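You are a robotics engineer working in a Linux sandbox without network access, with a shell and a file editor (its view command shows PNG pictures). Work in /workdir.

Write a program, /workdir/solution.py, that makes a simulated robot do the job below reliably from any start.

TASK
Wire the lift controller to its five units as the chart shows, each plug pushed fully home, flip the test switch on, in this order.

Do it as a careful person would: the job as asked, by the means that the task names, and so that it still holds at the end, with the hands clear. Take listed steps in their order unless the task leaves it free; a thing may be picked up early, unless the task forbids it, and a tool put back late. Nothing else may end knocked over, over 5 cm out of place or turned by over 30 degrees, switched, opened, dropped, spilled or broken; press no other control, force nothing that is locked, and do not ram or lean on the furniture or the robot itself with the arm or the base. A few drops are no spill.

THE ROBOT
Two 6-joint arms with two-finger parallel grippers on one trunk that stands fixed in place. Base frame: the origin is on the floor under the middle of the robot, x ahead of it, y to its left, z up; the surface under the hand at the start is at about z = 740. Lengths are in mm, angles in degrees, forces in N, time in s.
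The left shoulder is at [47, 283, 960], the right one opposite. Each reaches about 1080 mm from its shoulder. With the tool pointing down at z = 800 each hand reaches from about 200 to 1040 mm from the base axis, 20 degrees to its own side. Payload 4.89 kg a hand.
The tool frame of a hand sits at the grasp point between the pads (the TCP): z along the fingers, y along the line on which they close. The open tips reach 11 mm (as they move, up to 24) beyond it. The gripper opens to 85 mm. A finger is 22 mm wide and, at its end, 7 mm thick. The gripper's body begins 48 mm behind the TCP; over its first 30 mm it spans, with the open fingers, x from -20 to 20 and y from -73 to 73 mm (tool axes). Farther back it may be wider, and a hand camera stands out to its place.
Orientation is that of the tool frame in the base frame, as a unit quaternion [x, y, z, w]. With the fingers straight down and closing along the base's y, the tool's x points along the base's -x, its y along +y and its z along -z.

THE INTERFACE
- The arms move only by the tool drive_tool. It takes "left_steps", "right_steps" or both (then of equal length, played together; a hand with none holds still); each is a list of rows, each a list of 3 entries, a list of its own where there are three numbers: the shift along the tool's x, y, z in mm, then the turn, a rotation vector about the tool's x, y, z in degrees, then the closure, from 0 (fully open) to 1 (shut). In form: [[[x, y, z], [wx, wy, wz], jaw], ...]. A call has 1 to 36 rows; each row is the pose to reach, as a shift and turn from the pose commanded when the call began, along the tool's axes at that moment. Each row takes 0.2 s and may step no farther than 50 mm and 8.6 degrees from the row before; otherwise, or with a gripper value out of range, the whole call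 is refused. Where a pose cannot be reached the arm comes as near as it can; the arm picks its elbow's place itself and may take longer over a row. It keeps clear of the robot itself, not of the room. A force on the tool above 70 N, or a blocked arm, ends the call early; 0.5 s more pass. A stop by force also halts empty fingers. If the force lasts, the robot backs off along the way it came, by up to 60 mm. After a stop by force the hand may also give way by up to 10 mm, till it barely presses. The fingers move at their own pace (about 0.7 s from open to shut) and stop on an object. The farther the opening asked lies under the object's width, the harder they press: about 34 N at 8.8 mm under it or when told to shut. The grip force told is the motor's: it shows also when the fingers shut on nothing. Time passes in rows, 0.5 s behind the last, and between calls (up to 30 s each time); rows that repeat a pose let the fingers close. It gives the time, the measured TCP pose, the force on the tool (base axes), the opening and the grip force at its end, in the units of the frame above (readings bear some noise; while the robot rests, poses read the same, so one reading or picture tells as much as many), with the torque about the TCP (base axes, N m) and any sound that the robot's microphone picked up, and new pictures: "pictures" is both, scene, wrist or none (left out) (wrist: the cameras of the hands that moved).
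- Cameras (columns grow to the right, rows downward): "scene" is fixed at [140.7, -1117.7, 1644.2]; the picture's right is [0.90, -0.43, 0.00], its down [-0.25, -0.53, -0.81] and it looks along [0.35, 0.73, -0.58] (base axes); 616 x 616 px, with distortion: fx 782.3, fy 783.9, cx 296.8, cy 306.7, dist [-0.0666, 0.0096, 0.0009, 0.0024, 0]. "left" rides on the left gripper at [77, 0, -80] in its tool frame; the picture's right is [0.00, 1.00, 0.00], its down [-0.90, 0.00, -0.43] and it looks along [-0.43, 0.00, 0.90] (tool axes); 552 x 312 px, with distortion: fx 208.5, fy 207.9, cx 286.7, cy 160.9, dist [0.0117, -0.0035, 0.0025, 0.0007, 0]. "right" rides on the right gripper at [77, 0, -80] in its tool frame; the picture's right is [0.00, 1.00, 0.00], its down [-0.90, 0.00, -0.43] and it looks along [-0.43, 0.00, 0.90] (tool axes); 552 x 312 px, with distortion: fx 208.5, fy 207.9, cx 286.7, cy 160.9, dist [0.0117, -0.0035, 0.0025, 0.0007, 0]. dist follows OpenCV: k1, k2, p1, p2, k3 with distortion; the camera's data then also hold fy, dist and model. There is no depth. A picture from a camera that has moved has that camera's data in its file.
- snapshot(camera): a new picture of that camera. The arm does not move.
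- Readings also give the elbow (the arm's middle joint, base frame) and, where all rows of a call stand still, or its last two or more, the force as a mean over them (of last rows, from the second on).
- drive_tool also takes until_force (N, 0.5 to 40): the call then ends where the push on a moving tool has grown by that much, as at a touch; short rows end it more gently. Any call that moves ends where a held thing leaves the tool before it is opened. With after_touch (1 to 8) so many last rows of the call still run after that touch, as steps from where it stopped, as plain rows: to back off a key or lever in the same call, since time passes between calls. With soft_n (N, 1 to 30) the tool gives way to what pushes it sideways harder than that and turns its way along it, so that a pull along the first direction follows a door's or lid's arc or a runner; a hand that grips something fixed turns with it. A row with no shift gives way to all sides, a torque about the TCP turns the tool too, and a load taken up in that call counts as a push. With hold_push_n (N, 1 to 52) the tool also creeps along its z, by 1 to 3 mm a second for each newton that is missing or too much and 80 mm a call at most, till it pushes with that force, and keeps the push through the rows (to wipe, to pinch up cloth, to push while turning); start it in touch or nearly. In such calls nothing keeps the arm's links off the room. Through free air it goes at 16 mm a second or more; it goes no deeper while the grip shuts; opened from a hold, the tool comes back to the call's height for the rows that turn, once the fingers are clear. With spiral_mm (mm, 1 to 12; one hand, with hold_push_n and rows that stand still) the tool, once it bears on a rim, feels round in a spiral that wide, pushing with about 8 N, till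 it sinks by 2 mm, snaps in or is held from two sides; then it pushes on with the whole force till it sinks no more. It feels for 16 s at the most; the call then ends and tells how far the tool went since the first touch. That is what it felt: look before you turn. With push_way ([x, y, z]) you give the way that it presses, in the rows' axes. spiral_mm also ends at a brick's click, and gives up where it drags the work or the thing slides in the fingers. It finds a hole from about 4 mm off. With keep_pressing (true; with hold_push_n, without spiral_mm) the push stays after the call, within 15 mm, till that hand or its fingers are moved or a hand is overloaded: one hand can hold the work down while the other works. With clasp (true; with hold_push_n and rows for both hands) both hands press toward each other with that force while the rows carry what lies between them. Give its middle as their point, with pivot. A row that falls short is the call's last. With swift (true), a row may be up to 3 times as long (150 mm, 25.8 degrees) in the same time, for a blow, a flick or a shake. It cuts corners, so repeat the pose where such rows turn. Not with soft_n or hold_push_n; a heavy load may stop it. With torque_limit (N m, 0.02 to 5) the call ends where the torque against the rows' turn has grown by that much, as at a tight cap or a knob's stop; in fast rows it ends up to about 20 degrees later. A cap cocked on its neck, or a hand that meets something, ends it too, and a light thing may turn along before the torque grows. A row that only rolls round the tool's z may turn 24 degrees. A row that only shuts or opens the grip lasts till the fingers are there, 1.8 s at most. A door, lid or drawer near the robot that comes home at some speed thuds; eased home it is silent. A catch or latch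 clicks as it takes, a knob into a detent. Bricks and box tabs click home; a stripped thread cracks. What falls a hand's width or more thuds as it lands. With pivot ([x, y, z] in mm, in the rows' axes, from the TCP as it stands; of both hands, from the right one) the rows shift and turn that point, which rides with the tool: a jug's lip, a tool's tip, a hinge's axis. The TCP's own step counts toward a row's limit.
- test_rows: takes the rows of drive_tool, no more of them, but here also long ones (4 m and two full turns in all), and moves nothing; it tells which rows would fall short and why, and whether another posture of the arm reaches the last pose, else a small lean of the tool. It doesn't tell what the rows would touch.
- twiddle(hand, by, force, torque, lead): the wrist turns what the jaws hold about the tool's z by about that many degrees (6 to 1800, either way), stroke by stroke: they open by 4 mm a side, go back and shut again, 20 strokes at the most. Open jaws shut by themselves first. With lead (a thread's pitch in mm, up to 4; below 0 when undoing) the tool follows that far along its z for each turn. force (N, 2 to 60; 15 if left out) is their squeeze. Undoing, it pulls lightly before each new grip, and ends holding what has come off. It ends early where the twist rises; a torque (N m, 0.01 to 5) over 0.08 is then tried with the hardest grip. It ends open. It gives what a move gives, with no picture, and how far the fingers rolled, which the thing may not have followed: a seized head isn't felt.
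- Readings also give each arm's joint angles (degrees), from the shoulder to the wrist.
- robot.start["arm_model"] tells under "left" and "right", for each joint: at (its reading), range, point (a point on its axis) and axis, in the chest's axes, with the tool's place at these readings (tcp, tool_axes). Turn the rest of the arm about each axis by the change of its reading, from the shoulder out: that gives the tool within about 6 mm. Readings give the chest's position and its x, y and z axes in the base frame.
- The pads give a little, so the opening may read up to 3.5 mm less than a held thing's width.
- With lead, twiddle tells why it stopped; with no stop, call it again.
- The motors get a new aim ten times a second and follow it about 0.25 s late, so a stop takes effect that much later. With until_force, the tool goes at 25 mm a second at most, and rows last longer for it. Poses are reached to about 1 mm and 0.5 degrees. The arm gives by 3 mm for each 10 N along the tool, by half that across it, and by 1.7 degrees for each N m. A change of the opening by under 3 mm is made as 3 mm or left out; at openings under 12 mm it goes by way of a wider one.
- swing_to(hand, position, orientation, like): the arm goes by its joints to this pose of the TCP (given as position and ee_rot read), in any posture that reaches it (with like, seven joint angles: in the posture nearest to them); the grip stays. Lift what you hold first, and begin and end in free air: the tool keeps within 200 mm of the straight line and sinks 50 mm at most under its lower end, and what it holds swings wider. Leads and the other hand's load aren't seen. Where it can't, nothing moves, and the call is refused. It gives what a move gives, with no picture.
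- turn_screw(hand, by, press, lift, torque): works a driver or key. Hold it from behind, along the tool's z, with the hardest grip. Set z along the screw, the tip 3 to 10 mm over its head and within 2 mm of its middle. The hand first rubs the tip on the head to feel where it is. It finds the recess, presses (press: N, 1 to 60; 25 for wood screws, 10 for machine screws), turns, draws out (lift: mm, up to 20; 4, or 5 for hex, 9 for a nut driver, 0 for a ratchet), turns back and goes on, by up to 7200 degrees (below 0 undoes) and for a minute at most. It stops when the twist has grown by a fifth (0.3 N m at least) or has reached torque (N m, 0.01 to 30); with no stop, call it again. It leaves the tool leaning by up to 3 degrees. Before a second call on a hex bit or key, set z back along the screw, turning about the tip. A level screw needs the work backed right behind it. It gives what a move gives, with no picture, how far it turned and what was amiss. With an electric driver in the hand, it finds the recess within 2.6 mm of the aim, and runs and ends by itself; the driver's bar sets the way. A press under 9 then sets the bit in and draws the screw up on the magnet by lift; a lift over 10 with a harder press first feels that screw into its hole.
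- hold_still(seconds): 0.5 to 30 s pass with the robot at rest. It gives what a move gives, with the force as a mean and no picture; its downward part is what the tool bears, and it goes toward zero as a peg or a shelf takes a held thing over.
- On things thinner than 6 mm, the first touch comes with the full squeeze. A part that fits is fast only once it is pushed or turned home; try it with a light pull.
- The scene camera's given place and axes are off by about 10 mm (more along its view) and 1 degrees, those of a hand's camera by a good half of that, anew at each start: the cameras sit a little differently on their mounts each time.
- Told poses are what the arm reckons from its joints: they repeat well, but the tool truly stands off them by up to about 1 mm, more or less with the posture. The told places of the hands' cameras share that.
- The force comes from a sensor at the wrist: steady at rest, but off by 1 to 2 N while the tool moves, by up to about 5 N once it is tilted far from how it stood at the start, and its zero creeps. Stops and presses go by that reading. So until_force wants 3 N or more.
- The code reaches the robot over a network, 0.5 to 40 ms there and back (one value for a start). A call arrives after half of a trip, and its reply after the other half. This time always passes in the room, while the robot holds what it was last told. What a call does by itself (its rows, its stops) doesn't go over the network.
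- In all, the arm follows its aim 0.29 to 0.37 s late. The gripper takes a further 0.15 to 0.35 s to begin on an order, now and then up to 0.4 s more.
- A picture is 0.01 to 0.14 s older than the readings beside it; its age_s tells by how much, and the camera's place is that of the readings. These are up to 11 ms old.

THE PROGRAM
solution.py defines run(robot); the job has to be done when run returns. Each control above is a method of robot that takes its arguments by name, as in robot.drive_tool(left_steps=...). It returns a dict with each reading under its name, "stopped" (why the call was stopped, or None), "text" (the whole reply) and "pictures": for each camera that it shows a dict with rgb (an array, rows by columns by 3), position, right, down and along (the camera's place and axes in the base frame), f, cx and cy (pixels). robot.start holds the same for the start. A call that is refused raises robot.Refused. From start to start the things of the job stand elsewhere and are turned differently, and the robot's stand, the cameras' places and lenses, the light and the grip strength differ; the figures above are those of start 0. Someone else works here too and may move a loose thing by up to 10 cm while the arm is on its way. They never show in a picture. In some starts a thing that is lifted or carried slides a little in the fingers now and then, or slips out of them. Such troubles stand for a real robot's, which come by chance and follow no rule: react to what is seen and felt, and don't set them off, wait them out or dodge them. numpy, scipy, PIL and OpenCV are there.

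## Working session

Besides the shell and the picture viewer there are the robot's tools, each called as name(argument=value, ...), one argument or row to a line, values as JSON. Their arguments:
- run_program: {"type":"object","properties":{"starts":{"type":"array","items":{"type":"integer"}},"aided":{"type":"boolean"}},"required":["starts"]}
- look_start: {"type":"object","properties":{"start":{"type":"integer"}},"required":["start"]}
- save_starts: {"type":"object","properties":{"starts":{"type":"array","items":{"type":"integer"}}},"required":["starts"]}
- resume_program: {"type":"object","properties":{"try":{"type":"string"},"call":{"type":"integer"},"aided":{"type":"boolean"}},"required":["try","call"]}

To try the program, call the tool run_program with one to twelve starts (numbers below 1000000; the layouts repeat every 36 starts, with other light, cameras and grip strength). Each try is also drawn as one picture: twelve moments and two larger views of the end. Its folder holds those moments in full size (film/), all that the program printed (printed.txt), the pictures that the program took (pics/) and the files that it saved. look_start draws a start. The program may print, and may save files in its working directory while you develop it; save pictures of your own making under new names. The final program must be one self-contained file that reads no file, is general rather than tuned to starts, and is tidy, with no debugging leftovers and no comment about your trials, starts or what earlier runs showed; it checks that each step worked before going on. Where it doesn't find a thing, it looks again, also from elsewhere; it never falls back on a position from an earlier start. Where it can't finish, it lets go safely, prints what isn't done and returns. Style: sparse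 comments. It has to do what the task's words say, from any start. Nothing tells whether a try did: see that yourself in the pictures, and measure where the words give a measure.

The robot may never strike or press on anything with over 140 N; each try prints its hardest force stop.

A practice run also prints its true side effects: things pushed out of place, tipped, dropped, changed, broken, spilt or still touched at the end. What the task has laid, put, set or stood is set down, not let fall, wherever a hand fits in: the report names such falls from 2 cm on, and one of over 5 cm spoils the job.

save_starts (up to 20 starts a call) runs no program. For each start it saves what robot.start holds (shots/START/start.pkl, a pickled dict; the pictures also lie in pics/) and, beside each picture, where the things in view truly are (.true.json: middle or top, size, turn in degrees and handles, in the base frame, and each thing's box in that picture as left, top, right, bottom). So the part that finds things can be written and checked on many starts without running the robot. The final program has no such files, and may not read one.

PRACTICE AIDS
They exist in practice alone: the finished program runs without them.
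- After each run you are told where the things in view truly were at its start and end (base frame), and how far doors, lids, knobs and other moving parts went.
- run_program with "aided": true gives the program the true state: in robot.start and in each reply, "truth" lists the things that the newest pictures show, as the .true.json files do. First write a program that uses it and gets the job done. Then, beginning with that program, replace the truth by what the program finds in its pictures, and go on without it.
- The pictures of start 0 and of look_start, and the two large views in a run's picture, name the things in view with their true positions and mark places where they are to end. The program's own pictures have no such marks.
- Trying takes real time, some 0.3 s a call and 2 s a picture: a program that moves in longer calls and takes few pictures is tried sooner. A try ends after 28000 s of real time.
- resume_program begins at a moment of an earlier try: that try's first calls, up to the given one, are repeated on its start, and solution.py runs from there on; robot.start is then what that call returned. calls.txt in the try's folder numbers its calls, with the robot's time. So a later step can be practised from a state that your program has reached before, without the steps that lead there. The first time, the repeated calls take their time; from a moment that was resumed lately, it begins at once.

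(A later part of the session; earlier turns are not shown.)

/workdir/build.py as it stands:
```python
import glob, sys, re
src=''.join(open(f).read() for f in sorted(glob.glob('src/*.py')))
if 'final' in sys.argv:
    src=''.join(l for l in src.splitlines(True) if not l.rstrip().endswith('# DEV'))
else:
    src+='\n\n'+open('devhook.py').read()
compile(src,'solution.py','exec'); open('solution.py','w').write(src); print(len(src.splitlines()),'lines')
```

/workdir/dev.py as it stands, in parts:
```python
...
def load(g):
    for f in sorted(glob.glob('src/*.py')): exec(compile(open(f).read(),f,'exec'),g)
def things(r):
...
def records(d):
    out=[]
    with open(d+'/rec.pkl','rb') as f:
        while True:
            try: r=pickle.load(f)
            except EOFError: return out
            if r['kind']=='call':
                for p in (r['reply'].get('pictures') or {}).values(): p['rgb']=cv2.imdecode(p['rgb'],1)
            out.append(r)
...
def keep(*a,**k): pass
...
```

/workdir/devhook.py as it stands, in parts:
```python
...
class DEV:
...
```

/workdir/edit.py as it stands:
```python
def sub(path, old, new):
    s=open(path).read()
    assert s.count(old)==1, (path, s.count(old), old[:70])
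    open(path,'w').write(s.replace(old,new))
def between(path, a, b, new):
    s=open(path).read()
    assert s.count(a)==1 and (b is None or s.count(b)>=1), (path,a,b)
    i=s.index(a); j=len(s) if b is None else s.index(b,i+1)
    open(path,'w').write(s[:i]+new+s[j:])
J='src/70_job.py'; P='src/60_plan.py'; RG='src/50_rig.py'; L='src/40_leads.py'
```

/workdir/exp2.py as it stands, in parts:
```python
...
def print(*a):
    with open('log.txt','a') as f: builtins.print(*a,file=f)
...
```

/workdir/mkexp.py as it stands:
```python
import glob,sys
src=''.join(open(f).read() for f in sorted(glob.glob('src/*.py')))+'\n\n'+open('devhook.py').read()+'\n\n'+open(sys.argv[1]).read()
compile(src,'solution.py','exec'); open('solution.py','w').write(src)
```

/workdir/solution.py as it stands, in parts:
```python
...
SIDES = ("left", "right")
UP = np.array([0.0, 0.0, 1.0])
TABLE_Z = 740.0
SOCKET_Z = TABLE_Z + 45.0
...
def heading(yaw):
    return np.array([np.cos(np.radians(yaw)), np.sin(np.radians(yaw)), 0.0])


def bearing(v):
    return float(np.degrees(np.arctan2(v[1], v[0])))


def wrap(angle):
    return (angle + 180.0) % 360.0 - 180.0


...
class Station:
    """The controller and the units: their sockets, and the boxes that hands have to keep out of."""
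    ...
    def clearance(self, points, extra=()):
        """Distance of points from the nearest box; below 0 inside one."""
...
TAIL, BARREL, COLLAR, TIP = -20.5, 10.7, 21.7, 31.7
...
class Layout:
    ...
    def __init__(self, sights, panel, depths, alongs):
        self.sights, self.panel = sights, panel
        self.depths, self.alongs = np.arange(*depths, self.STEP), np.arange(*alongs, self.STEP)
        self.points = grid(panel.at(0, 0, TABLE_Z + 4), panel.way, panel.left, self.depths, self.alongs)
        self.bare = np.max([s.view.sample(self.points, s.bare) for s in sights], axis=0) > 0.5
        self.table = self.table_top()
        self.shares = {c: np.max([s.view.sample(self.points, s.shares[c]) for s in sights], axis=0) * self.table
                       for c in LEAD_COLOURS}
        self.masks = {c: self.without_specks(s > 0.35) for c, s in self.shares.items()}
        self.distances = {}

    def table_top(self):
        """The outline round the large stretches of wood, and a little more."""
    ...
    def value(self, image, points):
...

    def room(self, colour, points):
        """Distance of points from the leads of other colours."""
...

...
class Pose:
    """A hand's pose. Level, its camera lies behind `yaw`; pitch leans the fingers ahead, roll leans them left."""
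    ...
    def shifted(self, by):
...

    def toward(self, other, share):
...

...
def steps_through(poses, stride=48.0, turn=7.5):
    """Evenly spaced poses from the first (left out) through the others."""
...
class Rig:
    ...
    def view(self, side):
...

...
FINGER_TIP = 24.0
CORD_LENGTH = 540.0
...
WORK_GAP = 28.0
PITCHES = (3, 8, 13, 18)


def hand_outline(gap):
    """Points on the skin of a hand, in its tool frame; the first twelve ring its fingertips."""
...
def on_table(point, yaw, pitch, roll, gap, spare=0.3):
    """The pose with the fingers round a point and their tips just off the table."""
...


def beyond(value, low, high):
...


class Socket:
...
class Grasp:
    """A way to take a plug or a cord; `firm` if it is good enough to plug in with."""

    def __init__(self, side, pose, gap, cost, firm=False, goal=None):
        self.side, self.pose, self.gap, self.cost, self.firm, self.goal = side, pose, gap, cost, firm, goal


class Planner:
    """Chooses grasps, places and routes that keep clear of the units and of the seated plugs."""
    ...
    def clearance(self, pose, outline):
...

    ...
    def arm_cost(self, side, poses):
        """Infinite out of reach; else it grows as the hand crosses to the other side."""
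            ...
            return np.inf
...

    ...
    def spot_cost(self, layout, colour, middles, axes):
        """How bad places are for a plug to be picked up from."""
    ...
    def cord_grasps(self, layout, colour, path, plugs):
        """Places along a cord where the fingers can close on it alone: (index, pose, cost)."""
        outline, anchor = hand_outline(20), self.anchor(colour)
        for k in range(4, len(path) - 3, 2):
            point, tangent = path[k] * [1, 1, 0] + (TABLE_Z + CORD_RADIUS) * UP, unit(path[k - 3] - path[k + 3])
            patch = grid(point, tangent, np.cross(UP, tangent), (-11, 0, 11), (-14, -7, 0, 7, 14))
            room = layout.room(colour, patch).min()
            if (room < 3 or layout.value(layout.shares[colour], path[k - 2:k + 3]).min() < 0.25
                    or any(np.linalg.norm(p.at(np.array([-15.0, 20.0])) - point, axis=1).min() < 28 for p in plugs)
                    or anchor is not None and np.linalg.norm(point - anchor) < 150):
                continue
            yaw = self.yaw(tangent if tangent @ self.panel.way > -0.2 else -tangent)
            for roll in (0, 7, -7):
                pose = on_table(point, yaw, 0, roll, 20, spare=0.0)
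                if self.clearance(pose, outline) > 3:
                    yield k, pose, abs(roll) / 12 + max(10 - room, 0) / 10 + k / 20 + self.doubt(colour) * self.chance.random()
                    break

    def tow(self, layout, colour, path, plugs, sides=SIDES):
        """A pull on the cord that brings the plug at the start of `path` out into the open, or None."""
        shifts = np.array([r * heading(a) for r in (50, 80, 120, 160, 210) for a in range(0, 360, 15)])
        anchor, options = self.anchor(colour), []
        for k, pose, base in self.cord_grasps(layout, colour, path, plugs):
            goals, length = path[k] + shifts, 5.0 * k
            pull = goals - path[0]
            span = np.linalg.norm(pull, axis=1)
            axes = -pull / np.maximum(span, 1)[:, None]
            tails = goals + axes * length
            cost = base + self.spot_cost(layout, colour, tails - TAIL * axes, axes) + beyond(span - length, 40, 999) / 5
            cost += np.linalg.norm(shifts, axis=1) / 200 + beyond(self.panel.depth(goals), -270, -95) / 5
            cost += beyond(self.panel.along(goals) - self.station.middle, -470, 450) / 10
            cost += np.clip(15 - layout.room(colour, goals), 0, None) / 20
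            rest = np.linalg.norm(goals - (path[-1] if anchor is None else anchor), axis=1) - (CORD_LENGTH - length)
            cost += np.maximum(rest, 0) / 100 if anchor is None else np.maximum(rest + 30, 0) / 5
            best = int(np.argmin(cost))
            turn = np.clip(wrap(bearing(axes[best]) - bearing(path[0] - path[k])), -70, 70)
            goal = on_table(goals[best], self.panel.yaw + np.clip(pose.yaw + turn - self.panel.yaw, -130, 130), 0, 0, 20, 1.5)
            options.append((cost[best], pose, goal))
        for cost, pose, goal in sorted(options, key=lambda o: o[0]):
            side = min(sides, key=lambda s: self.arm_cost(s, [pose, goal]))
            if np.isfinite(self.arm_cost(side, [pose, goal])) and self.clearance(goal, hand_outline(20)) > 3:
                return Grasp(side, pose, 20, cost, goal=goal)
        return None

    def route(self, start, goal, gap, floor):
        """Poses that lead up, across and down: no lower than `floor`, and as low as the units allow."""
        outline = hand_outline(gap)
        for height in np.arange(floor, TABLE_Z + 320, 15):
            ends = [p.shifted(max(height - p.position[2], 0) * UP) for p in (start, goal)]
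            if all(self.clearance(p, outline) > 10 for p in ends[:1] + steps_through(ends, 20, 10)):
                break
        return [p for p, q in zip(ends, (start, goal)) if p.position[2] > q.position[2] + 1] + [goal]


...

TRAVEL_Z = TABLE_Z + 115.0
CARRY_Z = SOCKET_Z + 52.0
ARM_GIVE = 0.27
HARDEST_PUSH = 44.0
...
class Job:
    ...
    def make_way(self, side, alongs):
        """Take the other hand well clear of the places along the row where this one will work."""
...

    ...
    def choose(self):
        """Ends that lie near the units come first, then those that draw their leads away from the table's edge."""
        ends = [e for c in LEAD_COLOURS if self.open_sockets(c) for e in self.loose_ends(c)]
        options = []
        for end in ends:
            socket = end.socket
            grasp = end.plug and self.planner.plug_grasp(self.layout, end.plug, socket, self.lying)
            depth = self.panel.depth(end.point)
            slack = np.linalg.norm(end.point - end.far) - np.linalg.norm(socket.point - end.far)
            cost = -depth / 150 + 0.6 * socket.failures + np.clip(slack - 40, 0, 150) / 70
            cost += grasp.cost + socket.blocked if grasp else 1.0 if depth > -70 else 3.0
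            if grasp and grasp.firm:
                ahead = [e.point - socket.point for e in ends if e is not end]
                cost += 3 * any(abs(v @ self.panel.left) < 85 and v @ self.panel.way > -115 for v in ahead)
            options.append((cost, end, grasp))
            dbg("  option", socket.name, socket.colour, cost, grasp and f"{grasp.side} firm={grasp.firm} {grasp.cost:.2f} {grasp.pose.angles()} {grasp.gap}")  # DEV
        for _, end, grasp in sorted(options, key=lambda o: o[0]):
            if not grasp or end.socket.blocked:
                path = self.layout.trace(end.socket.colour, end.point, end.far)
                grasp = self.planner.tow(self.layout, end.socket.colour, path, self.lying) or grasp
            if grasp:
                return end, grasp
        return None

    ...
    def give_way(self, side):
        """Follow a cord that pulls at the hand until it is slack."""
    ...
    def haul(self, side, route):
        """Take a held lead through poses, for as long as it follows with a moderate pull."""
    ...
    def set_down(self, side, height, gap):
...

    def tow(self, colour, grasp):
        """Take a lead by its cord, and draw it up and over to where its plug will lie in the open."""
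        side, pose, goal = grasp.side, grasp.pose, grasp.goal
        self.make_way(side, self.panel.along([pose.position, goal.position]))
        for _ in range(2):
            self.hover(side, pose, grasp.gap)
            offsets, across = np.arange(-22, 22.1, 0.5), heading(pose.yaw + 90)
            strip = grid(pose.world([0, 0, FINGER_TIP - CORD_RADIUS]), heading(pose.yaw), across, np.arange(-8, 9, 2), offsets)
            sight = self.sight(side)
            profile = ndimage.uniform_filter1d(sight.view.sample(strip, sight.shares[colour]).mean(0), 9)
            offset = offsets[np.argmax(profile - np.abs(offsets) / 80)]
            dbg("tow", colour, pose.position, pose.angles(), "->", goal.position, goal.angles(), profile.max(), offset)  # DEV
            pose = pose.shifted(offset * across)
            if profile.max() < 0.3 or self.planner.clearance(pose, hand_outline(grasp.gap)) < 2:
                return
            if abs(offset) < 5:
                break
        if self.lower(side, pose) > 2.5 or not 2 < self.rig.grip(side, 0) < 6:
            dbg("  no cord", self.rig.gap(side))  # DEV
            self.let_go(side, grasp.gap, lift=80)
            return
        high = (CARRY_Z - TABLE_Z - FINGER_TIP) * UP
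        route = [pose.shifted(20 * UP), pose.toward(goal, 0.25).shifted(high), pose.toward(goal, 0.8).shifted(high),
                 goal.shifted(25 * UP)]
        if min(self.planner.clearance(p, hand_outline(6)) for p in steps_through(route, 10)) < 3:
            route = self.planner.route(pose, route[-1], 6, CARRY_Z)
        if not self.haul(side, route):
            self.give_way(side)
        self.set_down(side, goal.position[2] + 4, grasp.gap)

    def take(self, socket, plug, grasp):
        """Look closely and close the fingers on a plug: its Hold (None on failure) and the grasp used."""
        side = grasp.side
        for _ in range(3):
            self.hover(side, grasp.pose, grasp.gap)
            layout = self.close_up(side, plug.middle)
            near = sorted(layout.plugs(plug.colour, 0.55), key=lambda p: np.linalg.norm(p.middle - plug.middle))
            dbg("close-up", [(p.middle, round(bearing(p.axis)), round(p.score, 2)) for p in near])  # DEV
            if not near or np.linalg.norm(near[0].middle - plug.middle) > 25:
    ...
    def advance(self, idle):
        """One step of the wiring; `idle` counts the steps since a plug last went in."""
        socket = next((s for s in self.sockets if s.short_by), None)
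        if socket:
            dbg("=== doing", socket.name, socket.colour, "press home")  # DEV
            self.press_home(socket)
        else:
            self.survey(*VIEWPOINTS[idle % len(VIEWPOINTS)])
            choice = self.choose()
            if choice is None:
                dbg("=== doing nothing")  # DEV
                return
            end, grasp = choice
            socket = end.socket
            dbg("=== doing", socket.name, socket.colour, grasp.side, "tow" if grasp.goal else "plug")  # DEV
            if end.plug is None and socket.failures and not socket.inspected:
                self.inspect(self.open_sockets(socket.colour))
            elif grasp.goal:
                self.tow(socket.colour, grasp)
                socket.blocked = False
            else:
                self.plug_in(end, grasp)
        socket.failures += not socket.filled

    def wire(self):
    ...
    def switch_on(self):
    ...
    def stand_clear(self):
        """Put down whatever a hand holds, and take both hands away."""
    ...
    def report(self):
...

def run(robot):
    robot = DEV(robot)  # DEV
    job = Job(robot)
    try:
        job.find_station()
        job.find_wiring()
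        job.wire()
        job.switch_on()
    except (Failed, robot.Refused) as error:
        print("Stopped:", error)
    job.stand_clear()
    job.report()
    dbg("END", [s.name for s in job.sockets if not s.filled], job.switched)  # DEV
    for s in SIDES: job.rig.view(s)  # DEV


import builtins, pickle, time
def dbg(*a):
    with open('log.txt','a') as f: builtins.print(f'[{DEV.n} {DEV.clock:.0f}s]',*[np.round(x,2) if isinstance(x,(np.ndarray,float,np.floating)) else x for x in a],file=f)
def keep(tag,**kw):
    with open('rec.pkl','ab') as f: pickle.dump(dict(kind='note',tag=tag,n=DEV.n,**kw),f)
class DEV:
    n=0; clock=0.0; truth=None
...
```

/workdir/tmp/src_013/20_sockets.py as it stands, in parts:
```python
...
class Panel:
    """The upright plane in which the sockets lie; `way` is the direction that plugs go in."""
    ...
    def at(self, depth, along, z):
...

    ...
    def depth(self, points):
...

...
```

```bash
cd /workdir && python3 - <<'EOF'
from edit import *
sub(L,'''        self.table = self.table_top()
''','''        self.table = self.table_top()
        self.edge = self.depths[np.argmax(self.bare.mean(1) > 0.3)]
''')
sub(P,'''    """A way to take a plug or a cord; `firm` if it is good enough to plug in with."""

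    def __init__(self, side, pose, gap, cost, firm=False, goal=None):
        self.side, self.pose, self.gap, self.cost, self.firm, self.goal = side, pose, gap, cost, firm, goal
''','''    """A way to take a plug (`firm` if it is good enough to plug in with) or a cord (to be drawn through `route`)."""

    def __init__(self, side, pose, gap, cost, firm=False, route=None):
        self.side, self.pose, self.gap, self.cost, self.firm, self.route = side, pose, gap, cost, firm, route
''')
sub(P,'''            if (room < 3 or layout.value(layout.shares[colour], path[k - 2:k + 3]).min() < 0.25
''','''            if (room < 3 or layout.value(layout.shares[colour], path[k - 2:k + 3]).min() < 0.25
                    or self.panel.depth(point) < layout.edge + 28
''')
between(P,'    def tow(self','    def route(self','''    def cord_route(self, pose, goal):
        """Poses that lift a cord over the others on its way to `goal`."""
        high = (CARRY_Z - TABLE_Z - FINGER_TIP) * UP
        route = [pose.shifted(20 * UP), pose.toward(goal, 0.25).shifted(high), pose.toward(goal, 0.8).shifted(high),
                 goal.shifted(25 * UP)]
        if min(self.clearance(p, hand_outline(6)) for p in steps_through(route, 10)) < 3:
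            return self.route(pose, route[-1], 6, CARRY_Z)
        return route

    def tows(self, layout, colour, path, plugs):
        """Pulls on a cord that bring the plug at the start of `path` out into the open: (cost, pose, goal)."""
        shifts = np.array([r * heading(a) for r in (50, 80, 120, 160, 210) for a in range(0, 360, 15)])
        anchor = self.anchor(colour)
        for k, pose, base in self.cord_grasps(layout, colour, path, plugs):
            goals, length = path[k] + shifts, 5.0 * k
            pull = goals - path[0]
            span = np.linalg.norm(pull, axis=1)
            axes = -pull / np.maximum(span, 1)[:, None]
            tails = goals + axes * length
            cost = base + self.spot_cost(layout, colour, tails - TAIL * axes, axes) + beyond(span - length, 40, 999) / 5
            cost += np.linalg.norm(shifts, axis=1) / 200 + beyond(self.panel.depth(goals), -270, -95) / 5
            cost += beyond(self.panel.along(goals) - self.station.middle, -470, 450) / 10
            cost += np.clip(15 - layout.room(colour, goals), 0, None) / 20
            rest = np.linalg.norm(goals - (path[-1] if anchor is None else anchor), axis=1) - (CORD_LENGTH - length)
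            cost += np.maximum(rest, 0) / 100 if anchor is None else np.maximum(rest + 30, 0) / 5
            best = int(np.argmin(cost))
            turn = np.clip(wrap(bearing(axes[best]) - bearing(path[0] - path[k])), -70, 70)
            yaw = self.panel.yaw + np.clip(pose.yaw + turn - self.panel.yaw, -130, 130)
            yield cost[best], pose, on_table(goals[best], yaw, 0, 0, 20, 1.5)

    def reels(self, layout, colour, path, plugs):
        """The like for a plug that hangs over the table's edge: its cord goes back in and along the row."""
        anchor = self.anchor(colour)
        for (_, pose, cost), sign in itertools.product(self.cord_grasps(layout, colour, path, plugs), (1, -1)):
            along = self.panel.along(pose.position if anchor is None else anchor) + 170 * sign
            goal = on_table(self.panel.at(-125, along, TABLE_Z), self.panel.yaw + 60 * sign, 0, 0, 20, 1.5)
            yield cost + abs(along - self.station.middle) / 500 - layout.room(colour, goal.position[None])[0] / 100, pose, goal

    def tow(self, layout, colour, path, plugs, hanging):
        """The best pull on a cord, or None."""
        for cost, pose, goal in sorted((self.reels if hanging else self.tows)(layout, colour, path, plugs),
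                                       key=lambda o: o[0]):
            route = self.cord_route(pose, goal)
            if hanging:
                along = self.panel.along(goal.position) - 150 * np.sign(goal.yaw - self.panel.yaw)
                route[1:-1] = [Pose(self.panel.at(-80, along, TABLE_Z + 270), pose.toward(goal, 0.4).yaw)]
            side = min(SIDES, key=lambda s: self.arm_cost(s, [pose, *route[-2:]]))
            if np.isfinite(self.arm_cost(side, [pose, *route[-2:]])) and self.clearance(goal, hand_outline(20)) > 3:
                return Grasp(side, pose, 20, cost, route=route)
        return None

''')
sub(P,'''PITCHES = (3, 8, 13, 18)
''','''PITCHES = (3, 8, 13, 18)
TRAVEL_Z = TABLE_Z + 115.0
CARRY_Z = SOCKET_Z + 52.0
''')
sub(J,'''TRAVEL_Z = TABLE_Z + 115.0
CARRY_Z = SOCKET_Z + 52.0
''','')
sub(J,'''        side, pose, goal = grasp.side, grasp.pose, grasp.goal
        self.make_way(side, self.panel.along([pose.position, goal.position]))''','''        side, pose, goal = grasp.side, grasp.pose, grasp.route[-1]
        self.make_way(side, self.panel.along([p.position for p in grasp.route]))''')
between(J,'''        high = (CARRY_Z - TABLE_Z - FINGER_TIP) * UP
''','    def take(','''        if not self.haul(side, [pose.shifted(20 * UP)] + grasp.route[1:]):
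            self.give_way(side)
        self.set_down(side, goal.position[2] - 21, grasp.gap)

''')
sub(J,'''"tow" if grasp.goal else "plug")''','''"tow" if grasp.route else "plug")''')
sub(J,'''            elif grasp.goal:''','''            elif grasp.route:''')
sub(J,'''            cost = -depth / 150 + 0.6 * socket.failures + np.clip(slack - 40, 0, 150) / 70
''','''            brink = 1 + beyond(self.panel.depth(end.far), self.layout.edge + 65, 999) / 10
            cost = -depth / 150 + 0.6 * socket.failures + brink * np.clip(slack - 40, 0, 150) / 70
''')
sub(J,'''                grasp = self.planner.tow(self.layout, end.socket.colour, path, self.lying) or grasp
''','''                hanging = end.plug is None and self.panel.depth(end.point) < self.layout.edge + 15
                grasp = self.planner.tow(self.layout, end.socket.colour, path, self.lying, hanging) or grasp
''')
sub(J,'''        """Ends that lie near the units come first, then those that draw their leads away from the table's edge."""''','''        """Ends that lie near the units come first; those that would slacken a lead at the table's edge come last."""''')
EOF
cat > mkres.py <<'EOF'
"""mkres.py RUNDIR n [steps]: program that goes on from drive-call n of a run (before its next snapshot)"""
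from dev import *
import sys,base64
d,n=sys.argv[1],int(sys.argv[2]); R=records(d)
start={k:v for k,v in R[0]['reply'].items() if k not in('pictures','truth')}
setup=[r for r in R if r.get('tag')=='setup'][0]
filled=([r['filled'] for r in R if r.get('tag')=='survey' and r['n']<=n] or [[False]*10])[-1]
if len(sys.argv)>3 and sys.argv[3]=='all': filled=[True]*10
calls=[r for r in R[1:] if r['kind']=='call']; call=[k for k,r in enumerate(calls) if r['n']==n][0]+1
blob=base64.b64encode(pickle.dumps((start,setup,filled))).decode()
src=''.join(open(f).read() for f in sorted(glob.glob('src/*.py')))+'\n\n'+open('devhook.py').read()+f'''
def run(robot):
    import base64
    start,setup,filled=pickle.loads(base64.b64decode("{blob}"))
    robot=DEV(robot); now=robot.start; robot.start=start
    job=Job(robot); job.rig.reading=now; job.rig.mounts=setup['mounts']; job.wood=setup['wood']
    job.rig.asked_gap={{s:WORK_GAP for s in SIDES}}
    P=np.array(setup['points']); st=Station.__new__(Station); st.panel=Panel(P[np.argsort(-P[:,1])]); st.boxes=setup['station']; st.ports=P[::2]; st.middle=float(st.panel.along(P[4]))
    job.station,job.panel=st,st.panel
    names='port 1,JOYSTICK,port 2,TILT,port 3,BEACON,port 4,STOP,port 5,HORN'.split(','); cols='purple blue orange red green'.split()
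    job.sockets=[Socket(names[k],cols[k//2],P[k]) for k in range(10)]
    for s,f in zip(job.sockets,filled): s.filled=s.snapped=f
    job.planner=Planner(job.rig,st,job.sockets)
    keep("setup",**{{k:v for k,v in setup.items() if k not in ('kind','tag','n')}})
    try:
        if not all(filled): job.wire()
        job.switch_on()
    except (Failed, robot.Refused) as error:
        print("Stopped:", error)
    job.stand_clear(); job.report()
    for s in SIDES: job.rig.view(s)
'''
compile(src,'solution.py','exec'); open('solution.py','w').write(src); print('call',call,filled)
EOF
python3 mkres.py runs/013_start6 214; sed -n 1,133p src/20_sockets.py | grep -n -A16 "class Panel"
```

```text
call 286 [True, True, True, False, True, True, True, True, True, True]
3:class Panel:
4-    """The upright plane in which the sockets lie; `way` is the direction that plugs go in."""
5-
6-    def __init__(self, points):
7-        points = np.asarray(points)
8-        slope, offset = np.polyfit(points[:, 1], points[:, 0], 1)
9-        self.way = unit(np.array([1.0, -slope, 0.0]))
10-        self.left = np.cross(UP, self.way)
11-        self.yaw = bearing(self.way)
12-        self.origin = np.array([offset, 0.0, 0.0])
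13-        self.height = float(np.median(points[:, 2]))
14-
15-    def at(self, depth, along, z):
16-        return self.origin + depth * self.way + along * self.left + z * UP
17-
18-    def moved(self, depth):
19-        return Panel([self.at(depth, along, self.height) for along in (-100, 100)])
```

```bash
cd /workdir && python3 - <<'EOF'
from edit import *
sub(P,'''        route = [pose.shifted(20 * UP), pose.toward(goal, 0.25).shifted(high), pose.toward(goal, 0.8).shifted(high),
                 goal.shifted(25 * UP)]
        if min(self.clearance(p, hand_outline(6)) for p in steps_through(route, 10)) < 3:
''','''        route = [pose.toward(goal, 0.25).shifted(high), pose.toward(goal, 0.8).shifted(high), goal.shifted(25 * UP)]
        if min(self.clearance(p, hand_outline(6)) for p in steps_through([pose.shifted(20 * UP)] + route, 10)) < 3:
''')
sub(P,'route[1:-1] = [Pose(','route[:-1] = [Pose(')
sub(J,'[pose.shifted(20 * UP)] + grasp.route[1:]','[pose.shifted(20 * UP)] + grasp.route')
sub(J,'self.panel.along([p.position for p in grasp.route]))','self.panel.along([p.position for p in [pose] + grasp.route]))')
EOF
python3 mkres.py runs/013_start6 214
```

```text
call 286 [True, True, True, False, True, True, True, True, True, True]
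```

resume_program(
  try="013_start6",
  call=286,
  aided=true,
)

```text
start 6: the program ran to its end; ended at 624 s after 79 calls; force stops 0; side effects: none; picture: runs/014_start6/film.png
truly, at the start (base frame, mm): red lead middle [608.0, -183.0, 743.0]; red plug middle [566.0, 106.0, 747.0], turned 0.0 degrees; red plug middle [652.0, -473.0, 747.0], turned 176.0 degrees; blue lead middle [602.0, 14.0, 744.0]; blue plug middle [603.0, 304.0, 747.0], turned 3.0 degrees; blue plug middle [508.0, -253.0, 747.0], turned 139.0 degrees; green lead middle [706.0, -117.0, 743.0]; green plug middle [635.0, 165.0, 747.0], turned 3.0 degrees; green plug middle [778.0, -401.0, 747.0], turned -168.0 degrees; orange lead middle [724.0, 83.0, 744.0]; orange plug middle [661.0, -202.0, 747.0], turned 170.0 degrees; orange plug middle [791.0, 367.0, 747.0], turned -11.0 degrees; purple lead middle [716.0, 55.0, 745.0]; purple plug middle [716.0, -238.0, 747.0], turned 176.0 degrees; purple plug middle [709.0, 350.0, 747.0], turned -4.0 degrees; test switch middle [865.0, -125.0, 833.0], turned to 0.0 degrees (shut 0.0, open 90.0)
truly, at the end (base frame, mm): red lead middle [676.0, -231.0, 762.0]; red plug middle [797.0, -95.0, 785.0], turned -98.0 degrees; red plug middle [798.0, -424.0, 784.0], turned 120.0 degrees; blue lead middle [715.0, -185.0, 770.0]; blue plug middle [797.0, -5.0, 784.0], turned -71.0 degrees; blue plug middle [799.0, -335.0, 785.0], turned 90.0 degrees; green lead middle [677.0, -154.0, 764.0]; green plug middle [798.0, -139.0, 785.0], turned -65.0 degrees; green plug middle [798.0, -246.0, 785.0], turned -89.0 degrees; orange lead middle [655.0, 80.0, 759.0]; orange plug middle [797.0, -51.0, 784.0], turned -101.0 degrees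; orange plug middle [797.0, 165.0, 785.0], turned -92.0 degrees; purple lead middle [685.0, 112.0, 762.0]; purple plug middle [798.0, 39.0, 785.0], turned -88.0 degrees; purple plug middle [799.0, 294.0, 784.0], turned -89.0 degrees; test switch middle [865.0, -126.0, 833.0], turned to 90.0 degrees (shut 0.0, open 90.0)
truly, parts that move: test switch turns from 0 (shut) to 90 (open) degrees: 0 at the start, 0 to 90 on the way, 90 at the end
All five leads are in and the test switch is on.
```

```bash
cd /workdir && grep -v -E "option|clutter|^ +[a-z]+ \[" runs/014_start6/log.txt | cut -c1-220 | head -50
```

```text
[0 482s] survey
[0 482s] === doing TILT blue right tow
[2 487s] tow blue [536.88 -64.68 764.  ] [-24.7   0.    0. ] -> [ 689.3  -175.57  790.5 ] [-59.98   0.     0.  ] 0.86 -7.0
[3 488s] tow blue [533.96 -71.03 764.  ] [-24.7   0.    0. ] -> [ 689.3  -175.57  790.5 ] [-59.98   0.     0.  ] 0.86 0.5
[13 532s] survey 
[13 532s] === doing TILT blue right plug
[15 537s] close-up [(array([544.58, -46.39, 747.5 ]), 101, np.float64(1.65))]
[18 542s] lowered 0.16 [-0.91  0.   17.57] 6.43 [100.79   2.91  -0.27]
[19 544s] gripped 14.8 30.5
[19 544s] in hand -0.4
[20 562s] carried True 14.8 [-0.6  0.9 -1.4]
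[20 562s] in hand -0.6
[26 570s]    >> ['heard: snap']
[29 574s] pressed TILT -2.7:1 0.6:1 3.9:5 5.4:9 7.0:10 snap 8.6:9 9.7:13 9.8:18 10.0:24 [-24.3   1.5   3.3]
[32 580s] seated? TILT -0.2 True
[32 580s] === doing inspection
[33 581s] seated? STOP -1.2 True
[34 583s] seated? TILT 0.2 True
[35 585s] seated? HORN -1.0 True
[36 587s] seated? port 5 -0.4 True
[37 588s] seated? port 4 -0.8 True
[38 590s] seated? port 3 -1.4 True
[40 592s] seated? port 2 -1.8 True
[42 599s] seated? port 1 -0.8 True
[43 601s] seated? BEACON -1.0 True
[44 603s] seated? JOYSTICK -0.6 True
[45 606s] pointer (np.float64(0.9917182326316833), 45.01678004372771)
[50 614s]    >> ['heard: click', 'stopped in row 15 (right hand): the torque grew by the amount asked; the commanded pose is now the measured one']
[50 614s] turned [-45.28  -0.11  -0.04] [0.13, 0.01, 0.39]
[53 620s] pointer (np.float64(0.9132373929023743), -41.98321995627229)
```

View /workdir/runs/014_start6/film.png

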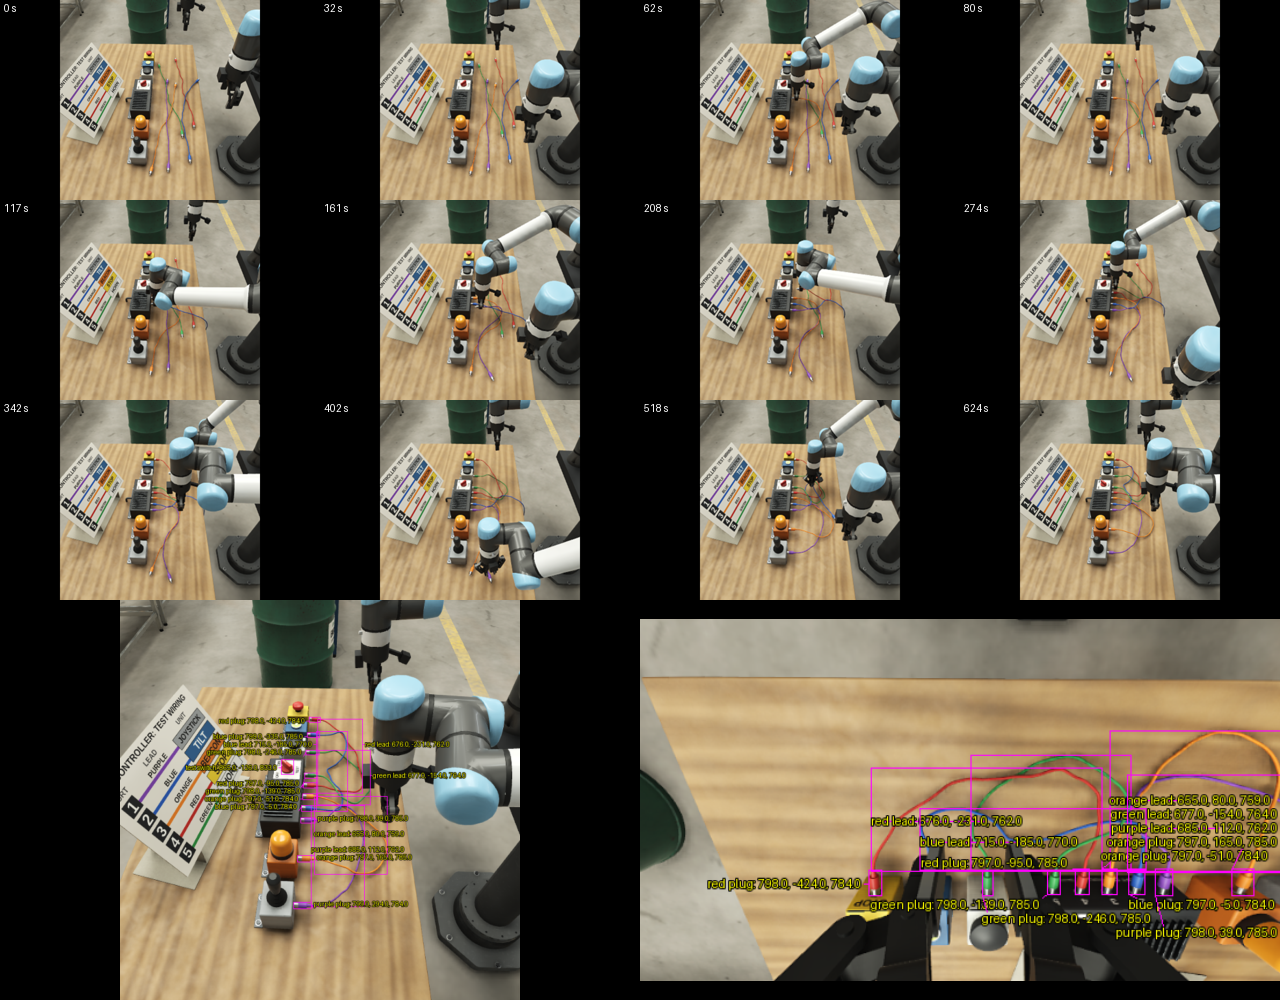

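```bash
cd /workdir && grep -n -E "seated|pointer" runs/013_start11/log.txt | tail -3; python3 mkres.py runs/013_start11 306 all
```

```text
393:[306 687s] seated? BEACON -0.8
394:[307 689s] seated? JOYSTICK -0.6
396:[308 693s] pointer (np.float32(0.5550905), (array([914.48,  23.08, 847.  ]), 48.0))
call 407 [True, True, True, True, True, True, True, True, True, True]
```

resume_program(
  try="013_start11",
  call=407,
  aided=true,
)

```text
start 11: the program ran to its end; ended at 709 s after 15 calls; force stops 0; side effects: none; picture: runs/015_start11/film.png
truly, at the start (base frame, mm): red lead middle [657.0, 139.0, 743.0]; red plug middle [693.0, 428.0, 747.0], turned -7.0 degrees; red plug middle [620.0, -150.0, 747.0], turned 132.0 degrees; blue lead middle [608.0, 165.0, 744.0]; blue plug middle [655.0, 444.0, 747.0], turned 151.0 degrees; blue plug middle [660.0, -115.0, 747.0], turned 9.0 degrees; green lead middle [808.0, 10.0, 743.0]; green plug middle [813.0, 303.0, 747.0], turned 5.0 degrees; green plug middle [806.0, -282.0, 747.0], turned 177.0 degrees; orange lead middle [756.0, 223.0, 746.0]; orange plug middle [831.0, -54.0, 747.0], turned -180.0 degrees; orange plug middle [761.0, 498.0, 747.0], turned -30.0 degrees; purple lead middle [778.0, 128.0, 745.0]; purple plug middle [975.0, -42.0, 747.0], turned -91.0 degrees; purple plug middle [588.0, 330.0, 748.0], turned 58.0 degrees; test switch middle [915.0, 25.0, 833.0], turned to 0.0 degrees (shut 0.0, open 90.0)
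truly, at the end (base frame, mm): red lead middle [752.0, -57.0, 772.0]; red plug middle [848.0, 56.0, 784.0], turned -91.0 degrees; red plug middle [848.0, -274.0, 785.0], turned -101.0 degrees; blue lead middle [716.0, -16.0, 757.0]; blue plug middle [848.0, 144.0, 784.0], turned -20.0 degrees; blue plug middle [848.0, -185.0, 784.0], turned -96.0 degrees; green lead middle [748.0, 31.0, 762.0]; green plug middle [849.0, 10.0, 785.0], turned 118.0 degrees; green plug middle [848.0, -95.0, 784.0], turned 113.0 degrees; orange lead middle [704.0, 218.0, 755.0]; orange plug middle [848.0, 100.0, 784.0], turned 112.0 degrees; orange plug middle [849.0, 315.0, 784.0], turned -84.0 degrees; purple lead middle [726.0, 289.0, 755.0]; purple plug middle [847.0, 190.0, 786.0], turned -86.0 degrees; purple plug middle [849.0, 445.0, 784.0], turned -77.0 degrees; test switch middle [915.0, 24.0, 833.0], turned to 90.0 degrees (shut 0.0, open 90.0)
truly, parts that move: test switch turns from 0 (shut) to 90 (open) degrees: 0 at the start, 0 to 90 on the way, 90 at the end
All five leads are in and the test switch is on.
```

```bash
cd /workdir && python3 build.py && python3 -m pyflakes solution.py 2>/dev/null | head; cat > verdict.py <<'EOF'
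"""one line a start: steps, oddities"""
import sys,re,glob
for d in sorted(sum((glob.glob(f'runs/{a}*') for a in sys.argv[1:]),[]),key=lambda d:(d.split('_')[0],int(d.split('start')[1]))):
    T=open(d+'/log.txt').read(); c=lambda p:len(re.findall(p,T))
    end=re.findall(r'\[\d+ (\d+)s\] END (.*)',T); seats=[float(v) for v in re.findall(r'seated\? .* (-?[\d.]+) True',T)][-10:]
    print(d[5:],end,'steps',c('=== doing (?!insp)'),'tow',c('=== doing .* tow'),'lay',c('lay down'),'ten',c('! tension'),'give',c('! giving'),'spir',c('! spiral'),'home',c('press home'),'pop',c('heard: .*pop'),'left',c('left the|leaves'),'none',c('doing nothing'),'seat %.1f..%.1f'%(min(seats,default=9),max(seats,default=9)))
EOF
```

```text
1667 lines
```

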